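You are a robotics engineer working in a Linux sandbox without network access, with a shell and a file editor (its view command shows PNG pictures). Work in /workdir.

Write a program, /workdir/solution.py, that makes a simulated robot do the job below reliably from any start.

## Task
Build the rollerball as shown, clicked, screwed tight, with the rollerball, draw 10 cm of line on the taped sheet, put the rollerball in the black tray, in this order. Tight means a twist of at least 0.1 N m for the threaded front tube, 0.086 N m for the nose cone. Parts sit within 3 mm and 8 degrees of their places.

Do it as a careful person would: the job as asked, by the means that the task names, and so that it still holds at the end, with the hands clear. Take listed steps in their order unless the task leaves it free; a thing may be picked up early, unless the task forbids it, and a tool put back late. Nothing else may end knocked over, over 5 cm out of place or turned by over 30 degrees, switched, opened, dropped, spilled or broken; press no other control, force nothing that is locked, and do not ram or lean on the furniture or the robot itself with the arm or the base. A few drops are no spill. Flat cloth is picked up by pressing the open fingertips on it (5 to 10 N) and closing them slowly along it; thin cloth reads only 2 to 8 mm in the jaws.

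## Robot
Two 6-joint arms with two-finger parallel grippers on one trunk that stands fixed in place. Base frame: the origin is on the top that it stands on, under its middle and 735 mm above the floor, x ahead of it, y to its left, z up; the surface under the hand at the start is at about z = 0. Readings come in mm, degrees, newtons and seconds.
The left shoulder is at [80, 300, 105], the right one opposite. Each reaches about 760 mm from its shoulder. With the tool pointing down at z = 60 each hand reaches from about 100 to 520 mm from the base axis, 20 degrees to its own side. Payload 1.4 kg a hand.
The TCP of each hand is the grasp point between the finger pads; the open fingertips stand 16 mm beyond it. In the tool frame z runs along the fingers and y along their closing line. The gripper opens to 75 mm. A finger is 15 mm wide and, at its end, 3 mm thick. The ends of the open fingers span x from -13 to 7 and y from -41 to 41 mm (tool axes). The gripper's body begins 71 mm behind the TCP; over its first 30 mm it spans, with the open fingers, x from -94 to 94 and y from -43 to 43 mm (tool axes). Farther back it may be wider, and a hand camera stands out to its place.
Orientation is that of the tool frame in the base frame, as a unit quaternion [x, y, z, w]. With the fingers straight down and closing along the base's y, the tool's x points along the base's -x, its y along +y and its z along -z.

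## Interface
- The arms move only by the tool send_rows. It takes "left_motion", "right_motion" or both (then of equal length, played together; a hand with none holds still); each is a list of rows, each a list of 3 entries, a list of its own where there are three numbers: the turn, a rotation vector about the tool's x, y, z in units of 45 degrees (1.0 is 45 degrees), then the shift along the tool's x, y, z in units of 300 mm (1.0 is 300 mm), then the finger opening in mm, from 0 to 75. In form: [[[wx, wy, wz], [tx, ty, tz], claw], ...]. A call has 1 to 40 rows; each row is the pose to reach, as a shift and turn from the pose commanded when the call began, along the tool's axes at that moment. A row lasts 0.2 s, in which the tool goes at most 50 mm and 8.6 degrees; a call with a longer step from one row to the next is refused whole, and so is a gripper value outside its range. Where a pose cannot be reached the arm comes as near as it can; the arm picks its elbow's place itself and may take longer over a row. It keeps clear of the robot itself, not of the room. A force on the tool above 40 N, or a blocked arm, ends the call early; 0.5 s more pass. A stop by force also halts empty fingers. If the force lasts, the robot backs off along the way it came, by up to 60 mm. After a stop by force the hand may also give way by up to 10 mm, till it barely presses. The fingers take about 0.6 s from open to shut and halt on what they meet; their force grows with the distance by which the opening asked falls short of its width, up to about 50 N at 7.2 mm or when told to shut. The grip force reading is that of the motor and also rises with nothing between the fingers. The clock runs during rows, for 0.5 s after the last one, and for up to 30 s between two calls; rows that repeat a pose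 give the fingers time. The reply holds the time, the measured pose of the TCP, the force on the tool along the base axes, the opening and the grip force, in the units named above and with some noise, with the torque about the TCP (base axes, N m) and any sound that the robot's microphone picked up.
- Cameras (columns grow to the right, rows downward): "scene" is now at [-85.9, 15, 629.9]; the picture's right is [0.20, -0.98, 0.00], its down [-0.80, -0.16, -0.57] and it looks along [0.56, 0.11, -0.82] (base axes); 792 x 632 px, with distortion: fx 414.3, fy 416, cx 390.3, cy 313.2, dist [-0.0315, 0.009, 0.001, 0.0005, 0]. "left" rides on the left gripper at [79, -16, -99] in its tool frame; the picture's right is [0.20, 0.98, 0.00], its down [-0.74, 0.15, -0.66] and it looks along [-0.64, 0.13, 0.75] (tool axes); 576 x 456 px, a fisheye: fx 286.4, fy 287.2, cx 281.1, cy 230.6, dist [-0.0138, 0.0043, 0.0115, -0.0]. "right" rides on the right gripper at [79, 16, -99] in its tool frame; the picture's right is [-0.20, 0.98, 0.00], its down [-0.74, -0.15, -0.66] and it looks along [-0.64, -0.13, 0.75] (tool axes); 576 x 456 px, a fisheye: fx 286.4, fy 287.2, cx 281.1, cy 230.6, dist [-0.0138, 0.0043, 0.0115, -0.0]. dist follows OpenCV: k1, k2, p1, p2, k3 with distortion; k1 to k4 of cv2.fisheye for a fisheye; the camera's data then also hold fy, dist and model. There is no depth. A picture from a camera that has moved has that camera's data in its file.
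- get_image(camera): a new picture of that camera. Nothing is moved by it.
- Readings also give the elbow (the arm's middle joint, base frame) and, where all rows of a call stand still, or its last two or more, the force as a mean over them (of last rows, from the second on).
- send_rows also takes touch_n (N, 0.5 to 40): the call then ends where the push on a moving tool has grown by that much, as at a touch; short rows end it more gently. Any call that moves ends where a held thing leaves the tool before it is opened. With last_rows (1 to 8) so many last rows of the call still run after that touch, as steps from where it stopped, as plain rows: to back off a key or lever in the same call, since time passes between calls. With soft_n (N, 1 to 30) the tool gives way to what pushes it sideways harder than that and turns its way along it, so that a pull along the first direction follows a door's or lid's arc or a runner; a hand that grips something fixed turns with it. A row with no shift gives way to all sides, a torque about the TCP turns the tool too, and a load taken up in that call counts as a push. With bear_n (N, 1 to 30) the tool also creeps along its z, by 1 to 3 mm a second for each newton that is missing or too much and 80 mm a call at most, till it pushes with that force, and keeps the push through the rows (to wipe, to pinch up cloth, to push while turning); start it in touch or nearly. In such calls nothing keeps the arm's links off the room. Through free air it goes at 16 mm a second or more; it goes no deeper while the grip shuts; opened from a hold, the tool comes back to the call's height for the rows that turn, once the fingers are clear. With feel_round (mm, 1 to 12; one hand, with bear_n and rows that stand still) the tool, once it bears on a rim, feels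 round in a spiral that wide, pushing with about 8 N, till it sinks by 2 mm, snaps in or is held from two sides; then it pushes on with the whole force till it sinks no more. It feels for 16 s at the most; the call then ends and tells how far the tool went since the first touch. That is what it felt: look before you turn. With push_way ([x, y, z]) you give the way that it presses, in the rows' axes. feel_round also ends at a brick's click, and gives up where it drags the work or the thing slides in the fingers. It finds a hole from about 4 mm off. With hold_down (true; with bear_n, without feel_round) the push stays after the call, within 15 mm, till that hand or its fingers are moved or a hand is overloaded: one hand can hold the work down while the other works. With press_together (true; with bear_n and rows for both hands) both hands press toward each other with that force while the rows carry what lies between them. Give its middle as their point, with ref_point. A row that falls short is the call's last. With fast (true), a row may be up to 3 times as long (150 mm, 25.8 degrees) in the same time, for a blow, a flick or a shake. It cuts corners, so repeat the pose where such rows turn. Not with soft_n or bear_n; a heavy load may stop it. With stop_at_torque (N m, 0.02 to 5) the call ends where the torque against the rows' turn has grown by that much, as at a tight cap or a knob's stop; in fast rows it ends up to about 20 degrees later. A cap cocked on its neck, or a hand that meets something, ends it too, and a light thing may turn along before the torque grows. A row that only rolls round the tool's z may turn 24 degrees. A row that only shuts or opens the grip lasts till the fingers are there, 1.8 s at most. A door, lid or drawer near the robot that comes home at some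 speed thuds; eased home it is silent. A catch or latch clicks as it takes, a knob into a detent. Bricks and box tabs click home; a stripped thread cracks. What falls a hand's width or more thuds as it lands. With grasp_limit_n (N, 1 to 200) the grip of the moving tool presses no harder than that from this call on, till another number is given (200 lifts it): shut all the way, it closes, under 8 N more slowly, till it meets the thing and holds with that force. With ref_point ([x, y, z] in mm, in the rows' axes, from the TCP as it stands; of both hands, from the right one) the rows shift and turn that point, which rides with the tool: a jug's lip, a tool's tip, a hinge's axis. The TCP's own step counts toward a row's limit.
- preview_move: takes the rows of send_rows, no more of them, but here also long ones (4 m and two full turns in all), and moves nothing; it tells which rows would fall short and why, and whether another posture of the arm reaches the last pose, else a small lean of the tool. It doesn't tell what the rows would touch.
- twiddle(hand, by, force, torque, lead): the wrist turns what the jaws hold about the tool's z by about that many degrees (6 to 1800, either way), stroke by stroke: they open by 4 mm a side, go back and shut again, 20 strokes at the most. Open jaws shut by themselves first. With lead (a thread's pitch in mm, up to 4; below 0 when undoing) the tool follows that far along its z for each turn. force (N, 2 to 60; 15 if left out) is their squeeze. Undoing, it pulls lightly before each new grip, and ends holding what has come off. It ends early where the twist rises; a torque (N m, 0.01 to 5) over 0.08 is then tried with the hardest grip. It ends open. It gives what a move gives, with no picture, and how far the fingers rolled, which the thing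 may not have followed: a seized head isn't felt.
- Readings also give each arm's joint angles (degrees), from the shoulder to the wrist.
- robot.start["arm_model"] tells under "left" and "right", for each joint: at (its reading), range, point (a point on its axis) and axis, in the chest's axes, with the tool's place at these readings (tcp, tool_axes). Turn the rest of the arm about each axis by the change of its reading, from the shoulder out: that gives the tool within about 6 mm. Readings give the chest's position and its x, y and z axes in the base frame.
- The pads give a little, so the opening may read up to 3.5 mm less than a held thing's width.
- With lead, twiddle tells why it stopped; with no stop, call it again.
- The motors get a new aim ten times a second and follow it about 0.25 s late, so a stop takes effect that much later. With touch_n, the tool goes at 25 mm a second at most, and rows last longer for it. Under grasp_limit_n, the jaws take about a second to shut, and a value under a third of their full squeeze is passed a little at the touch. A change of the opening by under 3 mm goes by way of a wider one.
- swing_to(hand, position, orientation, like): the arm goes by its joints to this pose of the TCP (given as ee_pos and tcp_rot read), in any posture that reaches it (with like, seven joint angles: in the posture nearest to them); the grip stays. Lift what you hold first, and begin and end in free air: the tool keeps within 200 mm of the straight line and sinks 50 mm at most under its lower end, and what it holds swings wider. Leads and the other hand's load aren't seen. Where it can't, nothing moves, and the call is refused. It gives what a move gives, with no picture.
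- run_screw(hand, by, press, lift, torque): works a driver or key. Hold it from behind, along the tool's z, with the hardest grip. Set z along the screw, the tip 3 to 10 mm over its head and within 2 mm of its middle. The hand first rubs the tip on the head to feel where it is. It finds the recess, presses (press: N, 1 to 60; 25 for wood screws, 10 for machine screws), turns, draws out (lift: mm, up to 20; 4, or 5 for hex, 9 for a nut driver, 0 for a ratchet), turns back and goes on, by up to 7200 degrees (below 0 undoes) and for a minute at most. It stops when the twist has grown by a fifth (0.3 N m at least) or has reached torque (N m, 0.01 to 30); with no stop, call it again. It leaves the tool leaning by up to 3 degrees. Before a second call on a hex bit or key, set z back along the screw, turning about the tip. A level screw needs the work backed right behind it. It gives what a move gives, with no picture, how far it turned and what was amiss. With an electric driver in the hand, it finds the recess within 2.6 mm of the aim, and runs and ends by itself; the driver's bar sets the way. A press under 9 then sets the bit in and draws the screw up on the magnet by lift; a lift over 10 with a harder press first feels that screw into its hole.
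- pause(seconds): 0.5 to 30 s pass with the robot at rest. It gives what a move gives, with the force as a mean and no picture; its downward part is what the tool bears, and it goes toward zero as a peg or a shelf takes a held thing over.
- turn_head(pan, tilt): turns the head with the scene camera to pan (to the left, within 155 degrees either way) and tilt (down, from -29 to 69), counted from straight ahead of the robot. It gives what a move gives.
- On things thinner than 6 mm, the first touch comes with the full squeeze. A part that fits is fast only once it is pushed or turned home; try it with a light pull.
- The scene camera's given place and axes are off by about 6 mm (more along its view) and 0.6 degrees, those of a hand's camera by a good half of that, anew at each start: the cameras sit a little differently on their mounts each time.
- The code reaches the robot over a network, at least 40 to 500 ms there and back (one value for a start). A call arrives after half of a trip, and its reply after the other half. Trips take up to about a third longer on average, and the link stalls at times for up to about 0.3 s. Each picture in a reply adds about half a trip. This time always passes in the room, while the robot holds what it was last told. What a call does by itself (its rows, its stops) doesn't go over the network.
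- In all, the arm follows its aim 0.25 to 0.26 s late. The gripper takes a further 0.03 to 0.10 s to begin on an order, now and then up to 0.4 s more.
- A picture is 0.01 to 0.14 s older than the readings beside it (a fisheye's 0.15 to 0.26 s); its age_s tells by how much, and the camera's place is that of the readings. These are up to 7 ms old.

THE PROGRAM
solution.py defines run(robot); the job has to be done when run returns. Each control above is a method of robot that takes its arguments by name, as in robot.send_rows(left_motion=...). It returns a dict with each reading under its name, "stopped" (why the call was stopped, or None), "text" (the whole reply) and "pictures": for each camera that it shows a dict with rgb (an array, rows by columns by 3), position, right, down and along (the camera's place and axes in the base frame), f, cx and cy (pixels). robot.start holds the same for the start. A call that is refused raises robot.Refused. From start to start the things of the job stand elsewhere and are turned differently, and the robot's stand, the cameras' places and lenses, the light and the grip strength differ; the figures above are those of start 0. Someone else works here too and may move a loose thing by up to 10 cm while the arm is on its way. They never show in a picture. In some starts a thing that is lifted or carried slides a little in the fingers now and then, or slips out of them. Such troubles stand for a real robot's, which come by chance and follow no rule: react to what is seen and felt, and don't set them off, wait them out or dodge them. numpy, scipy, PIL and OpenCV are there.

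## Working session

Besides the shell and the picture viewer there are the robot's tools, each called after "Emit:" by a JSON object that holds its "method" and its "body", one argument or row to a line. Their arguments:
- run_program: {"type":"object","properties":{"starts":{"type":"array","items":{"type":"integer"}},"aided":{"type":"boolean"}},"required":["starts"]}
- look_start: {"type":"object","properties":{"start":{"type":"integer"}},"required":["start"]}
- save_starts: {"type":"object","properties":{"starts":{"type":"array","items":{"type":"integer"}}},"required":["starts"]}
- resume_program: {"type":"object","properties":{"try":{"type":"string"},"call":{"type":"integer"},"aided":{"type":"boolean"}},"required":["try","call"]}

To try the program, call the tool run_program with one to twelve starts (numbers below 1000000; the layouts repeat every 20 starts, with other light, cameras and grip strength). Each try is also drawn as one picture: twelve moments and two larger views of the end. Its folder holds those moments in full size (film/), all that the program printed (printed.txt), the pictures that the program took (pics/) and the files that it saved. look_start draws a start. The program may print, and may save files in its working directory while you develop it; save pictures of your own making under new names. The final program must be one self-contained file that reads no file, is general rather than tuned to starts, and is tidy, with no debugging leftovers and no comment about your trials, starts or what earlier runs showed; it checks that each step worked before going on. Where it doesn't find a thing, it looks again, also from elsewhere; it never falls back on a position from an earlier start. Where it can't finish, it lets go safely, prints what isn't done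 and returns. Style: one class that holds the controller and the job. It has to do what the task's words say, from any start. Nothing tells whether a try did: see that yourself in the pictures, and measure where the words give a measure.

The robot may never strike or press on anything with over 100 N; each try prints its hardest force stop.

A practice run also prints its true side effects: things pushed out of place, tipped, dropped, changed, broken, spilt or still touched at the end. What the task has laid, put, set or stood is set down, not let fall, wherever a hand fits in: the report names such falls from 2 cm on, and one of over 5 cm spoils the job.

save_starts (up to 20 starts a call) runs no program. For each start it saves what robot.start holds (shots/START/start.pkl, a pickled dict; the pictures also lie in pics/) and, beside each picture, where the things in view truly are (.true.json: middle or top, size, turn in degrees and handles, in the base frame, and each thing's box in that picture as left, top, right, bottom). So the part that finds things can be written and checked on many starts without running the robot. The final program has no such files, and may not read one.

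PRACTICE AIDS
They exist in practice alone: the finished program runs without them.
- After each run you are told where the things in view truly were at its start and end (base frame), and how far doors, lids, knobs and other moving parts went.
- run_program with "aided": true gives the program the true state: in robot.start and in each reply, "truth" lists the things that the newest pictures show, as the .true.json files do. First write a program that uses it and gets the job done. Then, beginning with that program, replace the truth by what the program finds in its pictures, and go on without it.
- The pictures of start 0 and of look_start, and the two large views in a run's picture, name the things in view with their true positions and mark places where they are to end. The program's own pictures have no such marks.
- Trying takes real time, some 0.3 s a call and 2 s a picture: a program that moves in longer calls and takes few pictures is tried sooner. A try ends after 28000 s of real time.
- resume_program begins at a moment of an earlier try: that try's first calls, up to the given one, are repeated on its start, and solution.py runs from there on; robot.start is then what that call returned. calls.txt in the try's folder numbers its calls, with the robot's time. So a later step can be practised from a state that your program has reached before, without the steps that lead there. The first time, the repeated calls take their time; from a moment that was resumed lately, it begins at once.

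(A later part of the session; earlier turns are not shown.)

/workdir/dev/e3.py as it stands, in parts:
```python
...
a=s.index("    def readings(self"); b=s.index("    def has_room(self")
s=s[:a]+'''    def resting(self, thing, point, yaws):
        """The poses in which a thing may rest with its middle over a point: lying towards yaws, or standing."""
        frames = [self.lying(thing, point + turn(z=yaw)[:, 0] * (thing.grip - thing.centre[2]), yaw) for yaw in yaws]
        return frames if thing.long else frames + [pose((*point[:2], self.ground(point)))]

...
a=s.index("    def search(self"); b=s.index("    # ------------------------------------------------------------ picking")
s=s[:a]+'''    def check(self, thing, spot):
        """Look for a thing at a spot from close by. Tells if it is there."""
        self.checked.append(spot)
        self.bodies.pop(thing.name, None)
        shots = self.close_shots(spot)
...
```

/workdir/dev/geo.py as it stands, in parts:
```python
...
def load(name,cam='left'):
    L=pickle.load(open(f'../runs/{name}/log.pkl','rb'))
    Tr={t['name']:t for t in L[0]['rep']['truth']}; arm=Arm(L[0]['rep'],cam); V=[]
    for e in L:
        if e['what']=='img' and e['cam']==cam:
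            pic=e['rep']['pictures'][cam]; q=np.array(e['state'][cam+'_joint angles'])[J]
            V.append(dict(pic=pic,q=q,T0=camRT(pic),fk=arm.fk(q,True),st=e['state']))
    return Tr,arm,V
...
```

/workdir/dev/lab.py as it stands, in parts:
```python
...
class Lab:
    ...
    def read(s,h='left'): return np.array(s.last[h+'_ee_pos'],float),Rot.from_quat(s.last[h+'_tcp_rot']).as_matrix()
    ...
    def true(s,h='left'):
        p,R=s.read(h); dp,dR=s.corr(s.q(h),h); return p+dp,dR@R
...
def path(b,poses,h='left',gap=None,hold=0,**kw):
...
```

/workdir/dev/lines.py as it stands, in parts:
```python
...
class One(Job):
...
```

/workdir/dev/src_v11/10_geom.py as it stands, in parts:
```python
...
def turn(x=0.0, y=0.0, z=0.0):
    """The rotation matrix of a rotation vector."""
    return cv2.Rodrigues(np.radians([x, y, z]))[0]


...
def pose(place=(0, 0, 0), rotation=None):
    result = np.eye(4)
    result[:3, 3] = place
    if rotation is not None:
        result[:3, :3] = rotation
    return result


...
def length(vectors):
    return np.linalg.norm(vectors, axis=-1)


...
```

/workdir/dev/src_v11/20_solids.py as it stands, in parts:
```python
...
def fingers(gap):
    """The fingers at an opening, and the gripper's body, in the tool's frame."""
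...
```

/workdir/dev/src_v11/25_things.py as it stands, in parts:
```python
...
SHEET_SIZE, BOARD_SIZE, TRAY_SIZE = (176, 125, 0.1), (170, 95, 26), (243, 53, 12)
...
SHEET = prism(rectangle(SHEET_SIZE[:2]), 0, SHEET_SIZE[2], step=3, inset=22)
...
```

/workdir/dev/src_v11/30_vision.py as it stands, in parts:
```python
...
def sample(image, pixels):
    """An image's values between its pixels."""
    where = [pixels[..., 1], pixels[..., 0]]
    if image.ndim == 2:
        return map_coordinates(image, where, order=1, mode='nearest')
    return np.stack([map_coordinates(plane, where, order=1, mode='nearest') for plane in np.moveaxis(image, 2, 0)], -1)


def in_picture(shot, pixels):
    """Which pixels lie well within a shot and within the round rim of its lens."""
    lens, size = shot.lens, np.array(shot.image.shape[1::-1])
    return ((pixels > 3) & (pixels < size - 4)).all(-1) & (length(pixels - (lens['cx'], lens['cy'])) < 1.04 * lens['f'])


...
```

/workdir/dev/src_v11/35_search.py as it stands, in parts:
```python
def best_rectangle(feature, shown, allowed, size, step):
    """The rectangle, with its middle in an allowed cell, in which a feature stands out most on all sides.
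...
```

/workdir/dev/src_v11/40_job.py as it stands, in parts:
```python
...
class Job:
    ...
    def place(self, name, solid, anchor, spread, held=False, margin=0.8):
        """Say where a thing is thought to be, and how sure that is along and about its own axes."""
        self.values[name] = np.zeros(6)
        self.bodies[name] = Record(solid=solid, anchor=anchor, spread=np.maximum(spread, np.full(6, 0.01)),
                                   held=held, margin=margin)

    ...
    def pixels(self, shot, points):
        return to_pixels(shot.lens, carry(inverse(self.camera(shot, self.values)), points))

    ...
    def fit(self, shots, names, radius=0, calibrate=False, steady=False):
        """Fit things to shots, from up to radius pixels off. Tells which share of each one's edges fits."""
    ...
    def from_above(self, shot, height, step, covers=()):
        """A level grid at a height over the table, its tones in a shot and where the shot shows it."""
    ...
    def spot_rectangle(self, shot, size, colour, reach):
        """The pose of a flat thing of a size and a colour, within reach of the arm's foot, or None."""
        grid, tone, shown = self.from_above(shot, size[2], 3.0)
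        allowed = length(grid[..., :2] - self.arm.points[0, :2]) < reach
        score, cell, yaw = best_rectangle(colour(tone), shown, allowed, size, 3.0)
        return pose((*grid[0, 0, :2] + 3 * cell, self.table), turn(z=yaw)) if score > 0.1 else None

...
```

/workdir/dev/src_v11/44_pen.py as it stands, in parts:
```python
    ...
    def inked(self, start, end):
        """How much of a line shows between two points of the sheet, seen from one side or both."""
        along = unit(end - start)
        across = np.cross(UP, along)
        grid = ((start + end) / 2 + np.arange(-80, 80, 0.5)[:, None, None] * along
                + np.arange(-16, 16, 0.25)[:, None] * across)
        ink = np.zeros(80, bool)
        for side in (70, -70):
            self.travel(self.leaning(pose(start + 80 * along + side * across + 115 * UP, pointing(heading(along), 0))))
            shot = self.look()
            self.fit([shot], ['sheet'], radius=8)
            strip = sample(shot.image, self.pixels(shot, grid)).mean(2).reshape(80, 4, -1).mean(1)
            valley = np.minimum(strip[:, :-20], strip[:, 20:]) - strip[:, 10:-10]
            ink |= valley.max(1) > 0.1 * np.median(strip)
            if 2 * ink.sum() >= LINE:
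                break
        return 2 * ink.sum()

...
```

```bash
cd /workdir; grep -n "def calibrate" -A75 dev/src/*.py | cut -d- -f3- ; grep -n "def find_sheet" -A30 dev/src/*.py| cut -d- -f3-;  grep -n "def lookouts" -A25 dev/src/*.py| cut -d- -f3-; grep -n "def spot_rectangle" -A40 dev/src/*.py| cut -d- -f3-; grep -n "def fetch" -A45 dev/src/*.py| cut -d- -f3-
```

```text
dev/src/40_job.py:375:    def calibrate(self):
        """Find the sheet and the barrel, and learn the arm's errors by looking at them from all round."""
        self.values.update(offsets=np.zeros(6), sag=np.zeros(3), mount=np.zeros(6))
        self.bodies, self.slack = {}, np.zeros(6)
        first = next((shot for shot in self.lookouts(islice(self.first_looks, 4)) if self.spot_sheet(shot)), None)
        if first is None:
            raise RuntimeError('the taped sheet was not found')
        places = self.frame('sheet')[:2, 3] + [(-20, 100), (-60, 160), (40, 160), (-60, 0), (0, -80)]
        if not self.spot_holder(first) and not any(self.spot_holder(shot) for shot in self.lookouts(places)):
            raise RuntimeError('the barrel was not found')
        shots, names = [first], ['sheet', 'holder', 'fingers']
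        self.fit(shots, names, radius=8, calibrate=True)
        for name, back, height, yaw, tilt, opening in CALIBRATION_VIEWS:
            point = self.frame(name)[:3, 3]
            yaw += self.azimuth(point)
            self.opening = float(opening)
            views = [self.leaning(pose(point + turn(z=yaw) @ [-back * k, 0, height], pointing(yaw, tilt * k)))
                     for k in (1, 0.8, 0.6, 0.4, 0)]
            self.travel(self.choose(views, lambda view: [view], self.bodies))
            self.slack = np.zeros(6)
            self.stand_pen()
            shot = self.look()
            if self.fit([shot], names, radius=22, calibrate=True)[name] > 0.4:
                shots.append(shot)
            for tolerance in (8, 2, 0.5):
                self.solve(shots, tolerance, calibrate=True)
        if len(shots) < len(CALIBRATION_VIEWS) - 1:
            raise RuntimeError('the pictures of the sheet and the barrel do not agree')
        self.fix('sheet')
        self.fix('holder')
        self.stand_pen()
        self.table = self.frame('holder')[2, 3]
dev/src/40_job.py:329:    def lookouts(self, places):
        """Shots from high over one place after another, where the arm has room."""
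        known = 'holder' in self.bodies
        for x, y in places:
            goal = self.leaning(pose((x, y, 196), pointing(min(self.azimuth((x, y)), 20), 8)))
            if known and self.room(goal, self.bodies) < 0:
                continue
            self.rise()
            self.travel(goal)
            shot = self.look()
            if known:
                self.register(shot)
            yield shot

    def spot_sheet(self, shot):
        """Look for the white sheet. Tells if it was found."""
        frame = self.spot_rectangle(shot, SHEET_SIZE, lambda tone: np.clip(tone.light - abs(tone.warm), -0.1, 0.6), 450)
        if frame is None:
            return False
        self.place('sheet', SHEET, frame, (30, 30, 1.5, 0, 0, 10))
        return self.fit([shot], ['sheet', 'fingers'], radius=22, calibrate=True)['sheet'] > 0.6

    def spot_holder(self, shot):
        """Look for the green barrel in its holder. Tells if it was found."""
        grid, tone, shown = self.from_above(shot, 65, 1.5)
        _, _, stats, middles = cv2.connectedComponentsWithStats(((tone.green > 0.22) & shown).astype(np.uint8))
dev/src/40_job.py:315:    def spot_rectangle(self, shot, size, colour, reach):
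        """The pose of a flat thing of a size and a colour, within reach of the arm's foot, or None."""
        grid, tone, shown = self.from_above(shot, size[2], 3.0)
        allowed = length(grid[..., :2] - self.arm.points[0, :2]) < reach
        score, cell, yaw = best_rectangle(colour(tone), shown, allowed, size, 3.0)
        return pose((*grid[0, 0, :2] + 3 * cell, self.table), turn(z=yaw)) if score > 0.1 else None

    def register(self, shot, landmarks=('sheet', 'holder')):
        """Correct the arm's pose in a shot by landmarks, if they show well in it."""
        slack = self.slack
        names = [name for name in landmarks if len(self.outline(shot, name).points) > 40]
        if names and min(self.fit([shot], names, radius=16).values()) < 0.4:
            self.slack = self.values[shot.name] = slack

    def lookouts(self, places):
        """Shots from high over one place after another, where the arm has room."""
        known = 'holder' in self.bodies
        for x, y in places:
            goal = self.leaning(pose((x, y, 196), pointing(min(self.azimuth((x, y)), 20), 8)))
            if known and self.room(goal, self.bodies) < 0:
                continue
            self.rise()
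            self.travel(goal)
            shot = self.look()
            if known:
                self.register(shot)
            yield shot

    def spot_sheet(self, shot):
        """Look for the white sheet. Tells if it was found."""
        frame = self.spot_rectangle(shot, SHEET_SIZE, lambda tone: np.clip(tone.light - abs(tone.warm), -0.1, 0.6), 450)
        if frame is None:
            return False
        self.place('sheet', SHEET, frame, (30, 30, 1.5, 0, 0, 10))
        return self.fit([shot], ['sheet', 'fingers'], radius=22, calibrate=True)['sheet'] > 0.6

    def spot_holder(self, shot):
        """Look for the green barrel in its holder. Tells if it was found."""
        grid, tone, shown = self.from_above(shot, 65, 1.5)
        _, _, stats, middles = cv2.connectedComponentsWithStats(((tone.green > 0.22) & shown).astype(np.uint8))
        frames = [pose((*grid[0, 0, :2] + 1.5 * middles[k, ::-1], self.frame('sheet')[2, 3]), turn(z=yaw))
dev/src/42_parts.py:420:    def fetch(self, thing, least, most):
        """Get a thing into the hand at a pitch within limits; if need be, lay it down and grip it anew."""
        for _ in range(3):
            if not self.load:
                self.pick(thing)
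            if thing is PEN:
                self.headroom = 75
            if least < (abs(self.pitch(thing)) if thing is PEN else self.pitch(thing)) < most:
                return
            self.lay(thing)
        raise RuntimeError(f'the {thing.name} could not be gripped in a way that serves')

    # ------------------------------------------------------------ building

    def pen_top(self):
        return max([BARREL_LENGTH] + [part.seat + part.height for part in self.built])

    def on_pen(self, part):
        """Where a part's lower end is in the pen's frame."""
        return carry(inverse(self.frame(PEN.name)), self.frame(part.name)[:3, 3])

    def over_pen(self, part, height, yaw, off=(0, 0)):
        """The tool's pose that holds a part upright with its lower end on the pen's axis, or a little off it."""
        on_pen = min(height, self.pen_top())
        point = carry(self.frame(PEN.name), on_pen * UP) + turn(z=yaw) @ (*off, height - on_pen)
        return self.carrying(part, 0, point, yaw)

    def foot(self, part):
        return self.local(part.name)[:3, 3]

    def aim(self, part, height, yaw, off):
        """Bring a held part's lower end over the pen, until the camera shows it there."""
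        for _ in range(5):
            self.watch(part, ['sheet', 'holder', PEN.name])
            goal = self.over_pen(part, height, yaw, off)
            wrong = self.frame(part.name)[:3, 3] - carry(goal, self.foot(part))
            if length(wrong[:2]) < 0.8 and abs(wrong[2]) < 3:
                return
            self.settle(self.leaning(goal, self.foot(part)))

    def click_in(self, yaw):
        """Push the refill in the barrel until it snaps: first harder, then holding it higher up."""
        for higher in (0, 10):
            if 'snap' in self.sounds or self.on_pen(REFILL)[2] > REFILL.stop + (12 if higher else 50):
                return
            if higher:
```

```bash
cd /workdir; python3 - <<'E'
import cv2, numpy as np, glob
ims=[]
for d in sorted(glob.glob('runs/044_start*'))+sorted(glob.glob('runs/045_start*')):
    fs=sorted(glob.glob(d+'/pics/*_left.png'))
    import json
    c=[f for f in fs[-8:] if (lambda j: j['position'][2]>185 and j['position'][2]<235 and j['along'][0]>0.45)(json.load(open(f[:-3]+'json')))]
    f=c[0] if c else fs[-4]
    im=cv2.imread(f)[:260,60:440]; im=cv2.resize(im,(304,208),interpolation=cv2.INTER_AREA)
    cv2.putText(im,d[-4:]+' '+f.split('/')[-1][:3],(5,200),0,0.6,(0,255,255),2); ims.append(im)
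cv2.imwrite('v/a.png',np.vstack([np.hstack(ims[i:i+6]) for i in range(0,24,6)]))
E
cat > dev/z1.py <<'E'
src=open('/workdir/dev/lines.py').read().split('def rectify')[0]; exec(src)
for f in sorted(glob.glob('/workdir/runs/045_start3004/pics/*_left.png'))[1:9]:
    j=One(f); j.bodies['fingers'].solid=fingers(75); j.shot.gap=75
    grid,tone,shown=j.from_above(j.shot,SHEET_SIZE[2],3.0)
    allowed = length(grid[..., :2] - j.arm.points[0, :2]) < 450
    score,cell,yaw=best_rectangle(np.clip(tone.light-abs(tone.warm),-.1,.6),shown,allowed,SHEET_SIZE,3.0)
    p=grid[0,0,:2]+3*cell
    fr=pose((*p,0),turn(z=yaw)); j.place('sheet',SHEET,fr,(30,30,15,4,4,10))
    sh=j.fit([j.shot],['sheet'],radius=22,steady=True)['sheet']
    print(f[-12:],round(score,3),p.round(),yaw,round(sh,2))
E
python3 dev/z1.py; sed -n 1,45p dev/src/35_search.py; grep -n "def from_above" -A22 dev/src/40_job.py; grep -n "first_looks" dev/src/*.py; grep -n "def tones\|def tone" -A14 dev/src/*.py
```

```text
003_left.png 0.08 [280.  62.] 177 1.0
006_left.png 0.071 [ 152. -106.] 0 0.58
008_left.png 0.068 [283.  74.] 177 1.0
011_left.png 0.087 [206. 284.] 111 0.2
013_left.png 0.066 [279.  61.] 177 1.0
016_left.png 0.097 [282.  70.] 3 1.0
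018_left.png 0.107 [280.  63.] 177 1.0
021_left.png 0.068 [215. 242.] 168 0.23
def best_rectangle(feature, shown, allowed, size, step):
    """The rectangle, with its middle in an allowed cell, in which a feature stands out most on all sides.

    Tells by how much it stands out, its cell and its heading.
    """
    best, side = (0.0, np.zeros(2), 0.0), int(length(np.array(shown.shape)))
    planes = np.stack([feature * shown, shown], -1).astype(np.float32)
    rows, columns = (int(extent / step / 2) for extent in size[:2])
    for yaw in range(0, 180, 3):
        warp = cv2.getRotationMatrix2D((shown.shape[1] / 2, shown.shape[0] / 2), -yaw, 1)
        warp[:, 2] += (side - np.array(shown.shape[::-1])) / 2
        upright = cv2.warpAffine(planes, warp, (side, side))
        contrasts = []
        for axis, half, strip in ((0, rows, (2 * columns - 1, 5)), (1, columns, (5, 2 * rows - 1))):
            total, cover = np.moveaxis(cv2.blur(upright, strip), -1, 0)
            mean = np.where(cover > 0.3, total / np.maximum(cover, 0.3), np.nan)
            contrasts += [np.roll(mean, way * (half - 3), axis) - np.roll(mean, way * (half + 3), axis)
                          for way in (-1, 1)]
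        contrasts = np.nan_to_num(contrasts, nan=0.05)
        score = (contrasts.mean(0) + contrasts.min(0)) / 2
        score *= cv2.warpAffine(allowed.astype(np.uint8), warp, (side, side))
        if score.max() > best[0]:
            row, column = np.unravel_index(score.argmax(), score.shape)
            best = score.max(), (cv2.invertAffineTransform(warp) @ [column, row, 1])[::-1], yaw
    return best


def tones(colours, table):
    """How bright, how red and how green colours are beside the table's, as logarithms."""
    red, green, blue = np.moveaxis(np.log((colours + 8) / (table + 8)), -1, 0)
    return Record(light=(red + green + blue) / 3, warm=red - blue, green=green - (red + blue) / 2)


def strangeness(tone, thing):
    """How far tones are from a thing's colour, in usual spreads."""
    return length((np.stack([tone.light, tone.warm, tone.green], -1) - thing.colour) / (0.5, 0.3, 0.12))


def clutter(shot, pixels):
    """How full of edges a shot is just around some pixels (0 to 1)."""
    hull = cv2.convexHull(np.round(pixels).astype(np.int32) + BORDER)
    ring = np.zeros(shot.maps.shape[1:], np.uint8)
    cv2.polylines(ring, [hull], True, 1, 22)
    cv2.polylines(ring, [hull], True, 0, 8)
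    cv2.fillConvexPoly(ring, hull, 0)
294:    def from_above(self, shot, height, step, covers=()):
295-        """A level grid at a height over the table, its tones in a shot and where the shot shows it."""
296-        camera = self.camera(shot, self.values)
297-        xs, ys = np.arange(60, 600, step), np.arange(-380, 380, step) + camera[1, 3]
298-        grid = np.stack(np.broadcast_arrays(xs[:, None], ys, self.table + height), -1)
299-        pixels = self.pixels(shot, grid)
300-        shown = in_picture(shot, pixels) & (sample(self.free_view(shot, covers), pixels / 4) > 0.99)
301-        colours = sample(shot.image, pixels)
302-        self.table_colour = np.median(colours[shown & (length(grid[..., :2] - camera[:2, 3]) < 300)], 0)
303-        return grid, tones(colours, self.table_colour), shown
304-
305-    def free_view(self, shot, covers):
306-        """Where a shot, at a quarter of its size, is free of the hand, its load and other covers."""
307-        rows, columns = shot.image.shape[:2]
308-        rays = to_rays(shot.lens, np.moveaxis(np.mgrid[:rows:4, :columns:4][::-1], 0, -1))
309-        free = rays[..., 2] > 0.4
310-        for name, frame in self.frames(shot, self.bodies, self.values).items():
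311-            if self.bodies[name].held or name in covers:
312-                free[free] = ~hidden(1000 * rays[free], self.bodies[name].solid, frame, 1.5)
313-        return free.astype(np.float32)
314-
315-    def spot_rectangle(self, shot, size, colour, reach):
316-        """The pose of a flat thing of a size and a colour, within reach of the arm's foot, or None."""
dev/src/40_job.py:22:        self.first_looks = cycle([(250, 130), (220, 280), (220, 0), (330, 200), (160, 200), (300, 40)])
dev/src/40_job.py:379:        first = next((shot for shot in self.lookouts(islice(self.first_looks, 4)) if self.spot_sheet(shot)), None)
dev/src/35_search.py:28:def tones(colours, table):
dev/src/35_search.py-29-    """How bright, how red and how green colours are beside the table's, as logarithms."""
dev/src/35_search.py-30-    red, green, blue = np.moveaxis(np.log((colours + 8) / (table + 8)), -1, 0)
dev/src/35_search.py-31-    return Record(light=(red + green + blue) / 3, warm=red - blue, green=green - (red + blue) / 2)
dev/src/35_search.py-32-
dev/src/35_search.py-33-
dev/src/35_search.py-34-def strangeness(tone, thing):
dev/src/35_search.py-35-    """How far tones are from a thing's colour, in usual spreads."""
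dev/src/35_search.py-36-    return length((np.stack([tone.light, tone.warm, tone.green], -1) - thing.colour) / (0.5, 0.3, 0.12))
dev/src/35_search.py-37-
dev/src/35_search.py-38-
dev/src/35_search.py-39-def clutter(shot, pixels):
dev/src/35_search.py-40-    """How full of edges a shot is just around some pixels (0 to 1)."""
dev/src/35_search.py-41-    hull = cv2.convexHull(np.round(pixels).astype(np.int32) + BORDER)
dev/src/35_search.py-42-    ring = np.zeros(shot.maps.shape[1:], np.uint8)
```

View /workdir/v/a.png

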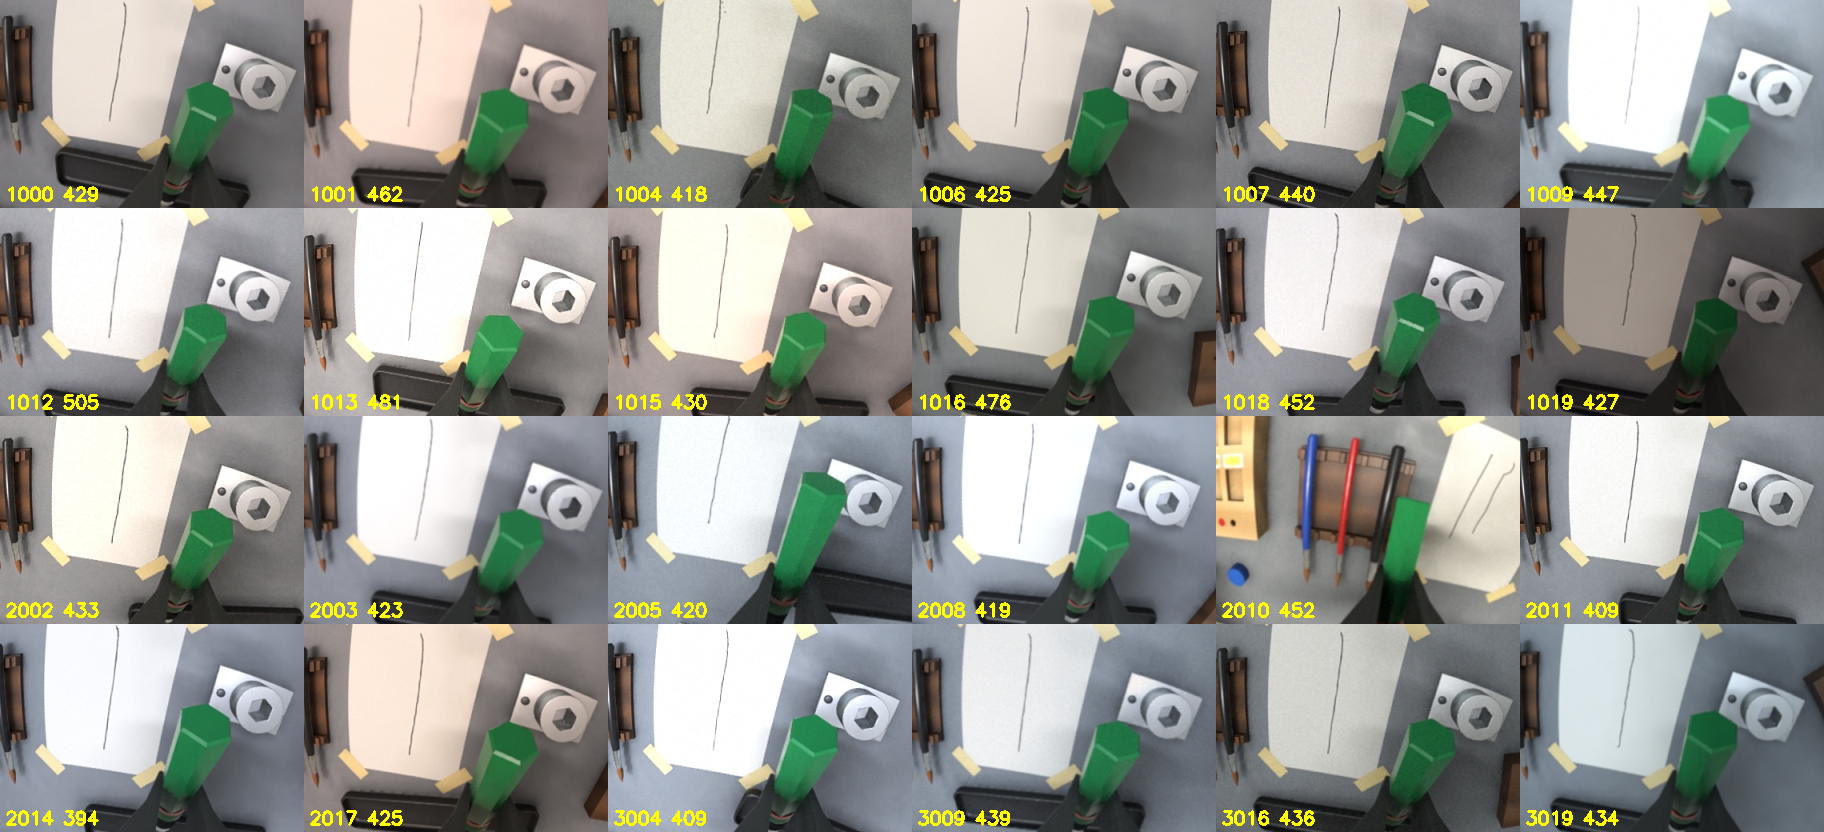

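```bash
cd /workdir; nproc; ls runs | wc -l; ls shots | wc -l; cat > dev/z2.py <<'E'
src=open('/workdir/dev/lines.py').read().split('def rectify')[0]; exec(src)
import os,pickle
from multiprocessing import Pool
cv2.setNumThreads(1)
truth={}
for d in glob.glob('/workdir/shots/*'):
    for f in glob.glob(d+'/pics/*scene*.true.json'):
        t=json.load(open(f)); t=t if isinstance(t,list) else t.get('things',t)
        for e in t:
            if e['name']=='taped sheet': truth[int(os.path.basename(d))%20]=np.array(e['centre'][:2])
FEAT={'old':lambda t:np.clip(t.light-abs(t.warm),-.1,.6),
      'light':lambda t:np.clip(t.light,-.1,.6),
      'w15':lambda t:np.clip(t.light-(abs(t.warm-.15)),-.1,.6),
      'x2':lambda t:np.clip(t.light-(t.warm-.2).clip(0),-.1,.6),
      'x3':lambda t:np.clip(t.light-2*(t.warm-.3).clip(0),-.1,.6)}
def one(a):
    f,n=a; j=One(f); j.bodies['fingers'].solid=fingers(75); j.shot.gap=75
    grid,tone,shown=j.from_above(j.shot,SHEET_SIZE[2],3.0)
    allowed=length(grid[...,:2]-j.arm.points[0,:2])<450; t=truth[n%20]; near=length(grid[...,:2]-t)<45
    m=(length(grid[...,:2]-t)<35)&shown; r={'f':f,'n':n,'light':np.median(tone.light[m]),'warm':np.median(tone.warm[m]),'table':j.table_colour}
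    for k,F in FEAT.items():
        r[k+'_']=(best_rectangle(F(tone),shown,allowed&near,SHEET_SIZE,3.0)[0],best_rectangle(F(tone),shown,allowed&(length(grid[...,:2]-t)>80),SHEET_SIZE,3.0)[0])
    return r
if __name__=='__main__':
    jobs={}
    for d in sorted(glob.glob('/workdir/runs/0[2-4]*_start*')):
        n=int(d.split('start')[1]); fs=sorted(glob.glob(d+'/pics/*_left.png'))
        if len(fs)>5 and int(os.path.basename(fs[1])[:3])<6: jobs[n]=(fs[1],n)
    jobs=list(jobs.values())+[(f,3004) for f in sorted(glob.glob('/workdir/runs/045_start3004/pics/*_left.png'))[2:8]]
    print(len(truth),len(jobs))
    R=Pool().map(one,jobs); pickle.dump(R,open('/workdir/dev/z2.pkl','wb'))
    R.sort(key=lambda r:r['old_'][0])
    for r in R[:22]: print(r['n'],r['f'][-12:-9],r['table'].round(),round(r['light'],2),round(r['warm'],2),*[f"{k} {r[k+'_'][0]:.2f}/{r[k+'_'][1]:.2f}" for k in FEAT])
    print('warm',np.nanpercentile([r['warm'] for r in R],[0,5,50,95,100]).round(2),'light',np.nanpercentile([r['light'] for r in R],[0,5,50,95,100]).round(2))
    for k in FEAT:
        a=np.array([r[k+'_'] for r in R]); print(k,'true',np.percentile(a[:,0],[0,2,5,50]).round(2),'false',np.percentile(a[:,1],[50,95,100]).round(2),'ratio',np.sort(a[:,0]/a[:,1].clip(.001))[:8].round(2))
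E
time python3 dev/z2.py 2>&1 | grep -v Warn
```

```text
2
210
40
20 178
882 003 [186. 196. 215.] 0.24 0.14 old 0.03/0.07 light 0.12/0.07 w15 0.22/0.06 x2 0.12/0.07 x3 0.12/0.07
3004 006 [162. 170. 182.] 0.38 0.11 old 0.05/0.07 light 0.08/0.07 w15 0.15/0.07 x2 0.08/0.07 x3 0.08/0.07
3004 011 [150. 159. 172.] 0.45 0.13 old 0.06/0.09 light 0.09/0.10 w15 0.13/0.10 x2 0.10/0.10 x3 0.10/0.10
3004 013 [173. 182. 197.] 0.32 0.12 old 0.07/0.05 light 0.13/0.06 w15 0.21/0.06 x2 0.13/0.06 x3 0.13/0.06
3004 008 [197. 207. 224.] 0.19 0.12 old 0.07/0.06 light 0.16/0.07 w15 0.19/0.07 x2 0.16/0.07 x3 0.16/0.07
3004 003 [186. 195. 208.] 0.23 0.09 old 0.08/0.06 light 0.13/0.06 w15 0.15/0.07 x2 0.14/0.06 x3 0.14/0.06
6 003 [173. 180. 189.] 0.33 0.09 old 0.09/0.07 light 0.15/0.08 w15 0.21/0.06 x2 0.15/0.08 x3 0.15/0.08
3004 016 [174. 182. 196.] 0.21 0.09 old 0.10/0.07 light 0.12/0.08 w15 0.12/0.08 x2 0.13/0.08 x3 0.12/0.08
3004 018 [181. 189. 202.] 0.23 0.08 old 0.11/0.06 light 0.14/0.06 w15 0.16/0.07 x2 0.16/0.07 x3 0.16/0.07
2008 003 [134. 141. 154.] 0.56 0.13 old 0.11/0.09 light 0.19/0.12 w15 0.29/0.12 x2 0.19/0.12 x3 0.19/0.12
891 003 [155. 159. 169.] 0.42 0.07 old 0.11/0.09 light 0.14/0.12 w15 0.17/0.14 x2 0.14/0.13 x3 0.14/0.13
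2014 003 [153. 160. 173.] 0.44 0.11 old 0.12/0.10 light 0.17/0.11 w15 0.22/0.09 x2 0.17/0.11 x3 0.17/0.11
605 003 [156. 164. 175.] 0.42 0.11 old 0.13/0.06 light 0.17/0.09 w15 0.23/0.09 x2 0.18/0.07 x3 0.18/0.07
603 003 [139. 151. 168.] 0.46 0.11 old 0.13/0.10 light 0.20/0.13 w15 0.27/0.09 x2 0.22/0.13 x3 0.21/0.12
1012 003 [160. 160. 165.] 0.44 0.03 old 0.14/0.08 light 0.15/0.10 w15 0.16/0.09 x2 0.15/0.10 x3 0.15/0.10
844 003 [186. 185. 180.] 0.19 0.07 old 0.14/0.07 light 0.14/0.07 w15 0.12/0.06 x2 0.16/0.07 x3 0.15/0.07
851 003 [119. 124. 131.] 0.51 0.11 old 0.14/0.13 light 0.15/0.18 w15 0.19/0.19 x2 0.16/0.14 x3 0.16/0.15
710 003 [147. 151. 158.] 0.2 0.09 old 0.15/0.07 light 0.17/0.07 w15 0.19/0.07 x2 0.19/0.07 x3 0.19/0.07
811 003 [144. 147. 150.] 0.51 0.05 old 0.15/0.10 light 0.16/0.15 w15 0.17/0.16 x2 0.16/0.15 x3 0.16/0.15
516 003 [157. 162. 168.] 0.43 0.06 old 0.15/0.07 light 0.19/0.07 w15 0.23/0.06 x2 0.19/0.07 x3 0.19/0.07
419 004 [195. 199. 190.] 0.26 -0.02 old 0.16/0.08 light 0.13/0.10 w15 0.09/0.07 x2 0.12/0.09 x3 0.13/0.09
718 003 [161. 163. 161.] 0.3 0.07 old 0.16/0.08 light 0.18/0.08 w15 0.17/0.08 x2 0.19/0.08 x3 0.19/0.08
warm [-0.07  0.01  0.08  0.12  0.15] light [0.19 0.25 0.52 0.72 0.77]
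old true [0.03 0.07 0.11 0.26] false [0.09 0.11 0.14] ratio [0.51 0.72 0.72 1.07 1.14 1.16 1.23 1.25]
light true [0.08 0.12 0.14 0.25] false [0.1  0.15 0.18] ratio [0.8  0.93 0.98 1.05 1.07 1.11 1.14 1.15]
w15 true [0.09 0.12 0.16 0.3 ] false [0.09 0.12 0.19] ratio [1.03 1.06 1.23 1.25 1.28 1.32 1.38 1.41]
x2 true [0.08 0.12 0.14 0.27] false [0.09 0.14 0.16] ratio [0.96 1.05 1.07 1.09 1.15 1.4  1.41 1.45]
x3 true [0.08 0.12 0.14 0.26] false [0.09 0.14 0.17] ratio [0.96 1.04 1.05 1.07 1.15 1.27 1.37 1.41]
real	5m5.917s
user	8m52.826s
sys	0m39.413s
```

```bash
cd /workdir/dev; python3 - <<'E'
import re
def sub(f,a,b):
    s=open(f).read(); assert s.count(a)==1,(f,a); open(f,'w').write(s.replace(a,b))
sub('src/44_pen.py',"start + 80 * along + side * across","start + 60 * along + side * across")
sub('src/44_pen.py',"""            strip = sample(shot.image, self.pixels(shot, grid)).mean(2).reshape(80, 4, -1).mean(1)
            valley = np.minimum(strip[:, :-20], strip[:, 20:]) - strip[:, 10:-10]
            ink |= valley.max(1) > 0.1 * np.median(strip)
""","""            pixels = self.pixels(shot, grid)
            strip = sample(shot.image, pixels).mean(2).reshape(80, 4, -1).mean(1)
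            shown = in_picture(shot, pixels).reshape(80, 4, -1).all(1)
            valley = np.minimum(strip[:, :-20], strip[:, 20:]) - strip[:, 10:-10]
            ink |= (valley * shown[:, 10:-10]).max(1) > 0.1 * np.median(strip)
""")
sub('src/40_job.py',"def spot_rectangle(self, shot, size, colour, reach):","def spot_rectangle(self, shot, size, colour, reach, contrast=0.1):")
sub('src/40_job.py',"if score > 0.1 else None","if score > contrast else None")
sub('src/40_job.py',"""        frame = self.spot_rectangle(shot, SHEET_SIZE, lambda tone: np.clip(tone.light - abs(tone.warm), -0.1, 0.6), 450)
""","""        def whiteness(tone):
            return np.clip(tone.light - abs(tone.warm - 0.1), -0.1, 0.6)

        frame = self.spot_rectangle(shot, SHEET_SIZE, whiteness, 450, contrast=0.1 - self.caution / 250)
""")
E
grep -n "caution" src/40_job.py | head; cat > z3.py <<'E'
src=open('/workdir/dev/lines.py').read().split('def rectify')[0]; exec(src)
import os,pickle
from multiprocessing import Pool
cv2.setNumThreads(1)
truth={}
for d in glob.glob('/workdir/shots/*'):
    for f in glob.glob(d+'/pics/*scene*.true.json'):
        t=json.load(open(f)); t=t if isinstance(t,list) else t.get('things',t)
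        for e in t:
            if e['name']=='taped sheet': truth[int(os.path.basename(d))%20]=np.array(e['centre'][:2])
def one(r):
    j=One(r['f']); j.bodies['fingers'].solid=fingers(75); j.shot.gap=75
    grid,tone,shown=j.from_above(j.shot,SHEET_SIZE[2],3.0)
    allowed=length(grid[...,:2]-j.arm.points[0,:2])<450
    score,cell,yaw=best_rectangle(np.clip(tone.light-abs(tone.warm-.1),-.1,.6),shown,allowed,SHEET_SIZE,3.0)
    p=grid[0,0,:2]+3*cell
    j.place('sheet',SHEET,pose((*p,0),turn(z=yaw)),(30,30,15,4,4,10)); sh=j.fit([j.shot],['sheet'],radius=22,steady=True)['sheet']
    return r['n'],r['f'][-12:-9],round(r['old_'][0],3),round(float(score),3),round(length(p-truth[r['n']%20])),round(sh,2)
if __name__=='__main__':
    R=Pool().map(one,pickle.load(open('/workdir/dev/z2.pkl','rb')))
    R.sort(key=lambda e:e[3]); print(*R[:12],sep='\n'); print('far',[e for e in R if e[4]>45]); print('weak share',sorted(R,key=lambda e:e[5])[:6])
E
time python3 z3.py 2>&1 | grep -v Warn
```

```text
23:        self.caution = 0  # the extra room that the arm keeps after a trouble
98:        best, most = None, -8 - self.caution
102:                room = min(room, self.room(goal, spared, self.caution)) if room > most else room
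348:        frame = self.spot_rectangle(shot, SHEET_SIZE, whiteness, 450, contrast=0.1 - self.caution / 250)
(419, '004', np.float32(0.155), 0.1, 7, np.float64(1.0))
(3004, '011', np.float32(0.062), 0.112, 12, np.float64(0.45))
(879, '004', np.float32(0.197), 0.121, 9, np.float64(0.71))
(3004, '016', np.float32(0.097), 0.128, 9, np.float64(1.0))
(3004, '006', np.float32(0.051), 0.136, 21, np.float64(0.5))
(844, '003', np.float32(0.142), 0.142, 16, np.float64(1.0))
(1012, '003', np.float32(0.141), 0.161, 15, np.float64(0.97))
(894, '003', np.float32(0.189), 0.164, 15, np.float64(0.98))
(859, '004', np.float32(0.191), 0.165, 3, np.float64(1.0))
(882, '003', np.float32(0.033), 0.168, 29, np.float64(1.0))
(3004, '003', np.float32(0.08), 0.174, 13, np.float64(1.0))
(409, '003', np.float32(0.211), 0.178, 5, np.float64(1.0))
far [(891, '003', np.float32(0.11), 0.188, 47, np.float64(1.0)), (811, '003', np.float32(0.152), 0.191, 46, np.float64(1.0)), (851, '003', np.float32(0.142), 0.268, 53, np.float64(1.0))]
weak share [(3004, '011', np.float32(0.062), 0.112, 12, np.float64(0.45)), (3004, '006', np.float32(0.051), 0.136, 21, np.float64(0.5)), (102, '003', np.float32(0.21), 0.327, 30, np.float64(0.53)), (3, '003', np.float32(0.23), 0.334, 23, np.float64(0.54)), (2002, '003', np.float32(0.29), 0.331, 30, np.float64(0.58)), (512, '003', np.float32(0.241), 0.283, 22, np.float64(0.65))]
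real	1m4.575s
user	1m46.581s
sys	0m15.158s
```

```bash
cd /workdir/dev; cp -r src src_v12; cat src/*.py > ../solution.py; cd ..; python3 -c "import ast;ast.parse(open('solution.py').read())"; python3 -m pyflakes solution.py 2>/dev/null; awk 'length>120' solution.py | wc -l; diff <(cat dev/src_v11/*.py) solution.py
```

```text
0
893c893
<     def spot_rectangle(self, shot, size, colour, reach):
---
>     def spot_rectangle(self, shot, size, colour, reach, contrast=0.1):
898c898
<         return pose((*grid[0, 0, :2] + 3 * cell, self.table), turn(z=yaw)) if score > 0.1 else None
---
>         return pose((*grid[0, 0, :2] + 3 * cell, self.table), turn(z=yaw)) if score > contrast else None
923c923,926
<         frame = self.spot_rectangle(shot, SHEET_SIZE, lambda tone: np.clip(tone.light - abs(tone.warm), -0.1, 0.6), 450)
---
>         def whiteness(tone):
>             return np.clip(tone.light - abs(tone.warm - 0.1), -0.1, 0.6)
> 
>         frame = self.spot_rectangle(shot, SHEET_SIZE, whiteness, 450, contrast=0.1 - self.caution / 250)
1606c1609
<             self.travel(self.leaning(pose(start + 80 * along + side * across + 115 * UP, pointing(heading(along), 0))))
---
>             self.travel(self.leaning(pose(start + 60 * along + side * across + 115 * UP, pointing(heading(along), 0))))
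1609c1612,1614
<             strip = sample(shot.image, self.pixels(shot, grid)).mean(2).reshape(80, 4, -1).mean(1)
---
>             pixels = self.pixels(shot, grid)
>             strip = sample(shot.image, pixels).mean(2).reshape(80, 4, -1).mean(1)
>             shown = in_picture(shot, pixels).reshape(80, 4, -1).all(1)
1611c1616
<             ink |= valley.max(1) > 0.1 * np.median(strip)
---
>             ink |= (valley * shown[:, 10:-10]).max(1) > 0.1 * np.median(strip)
```

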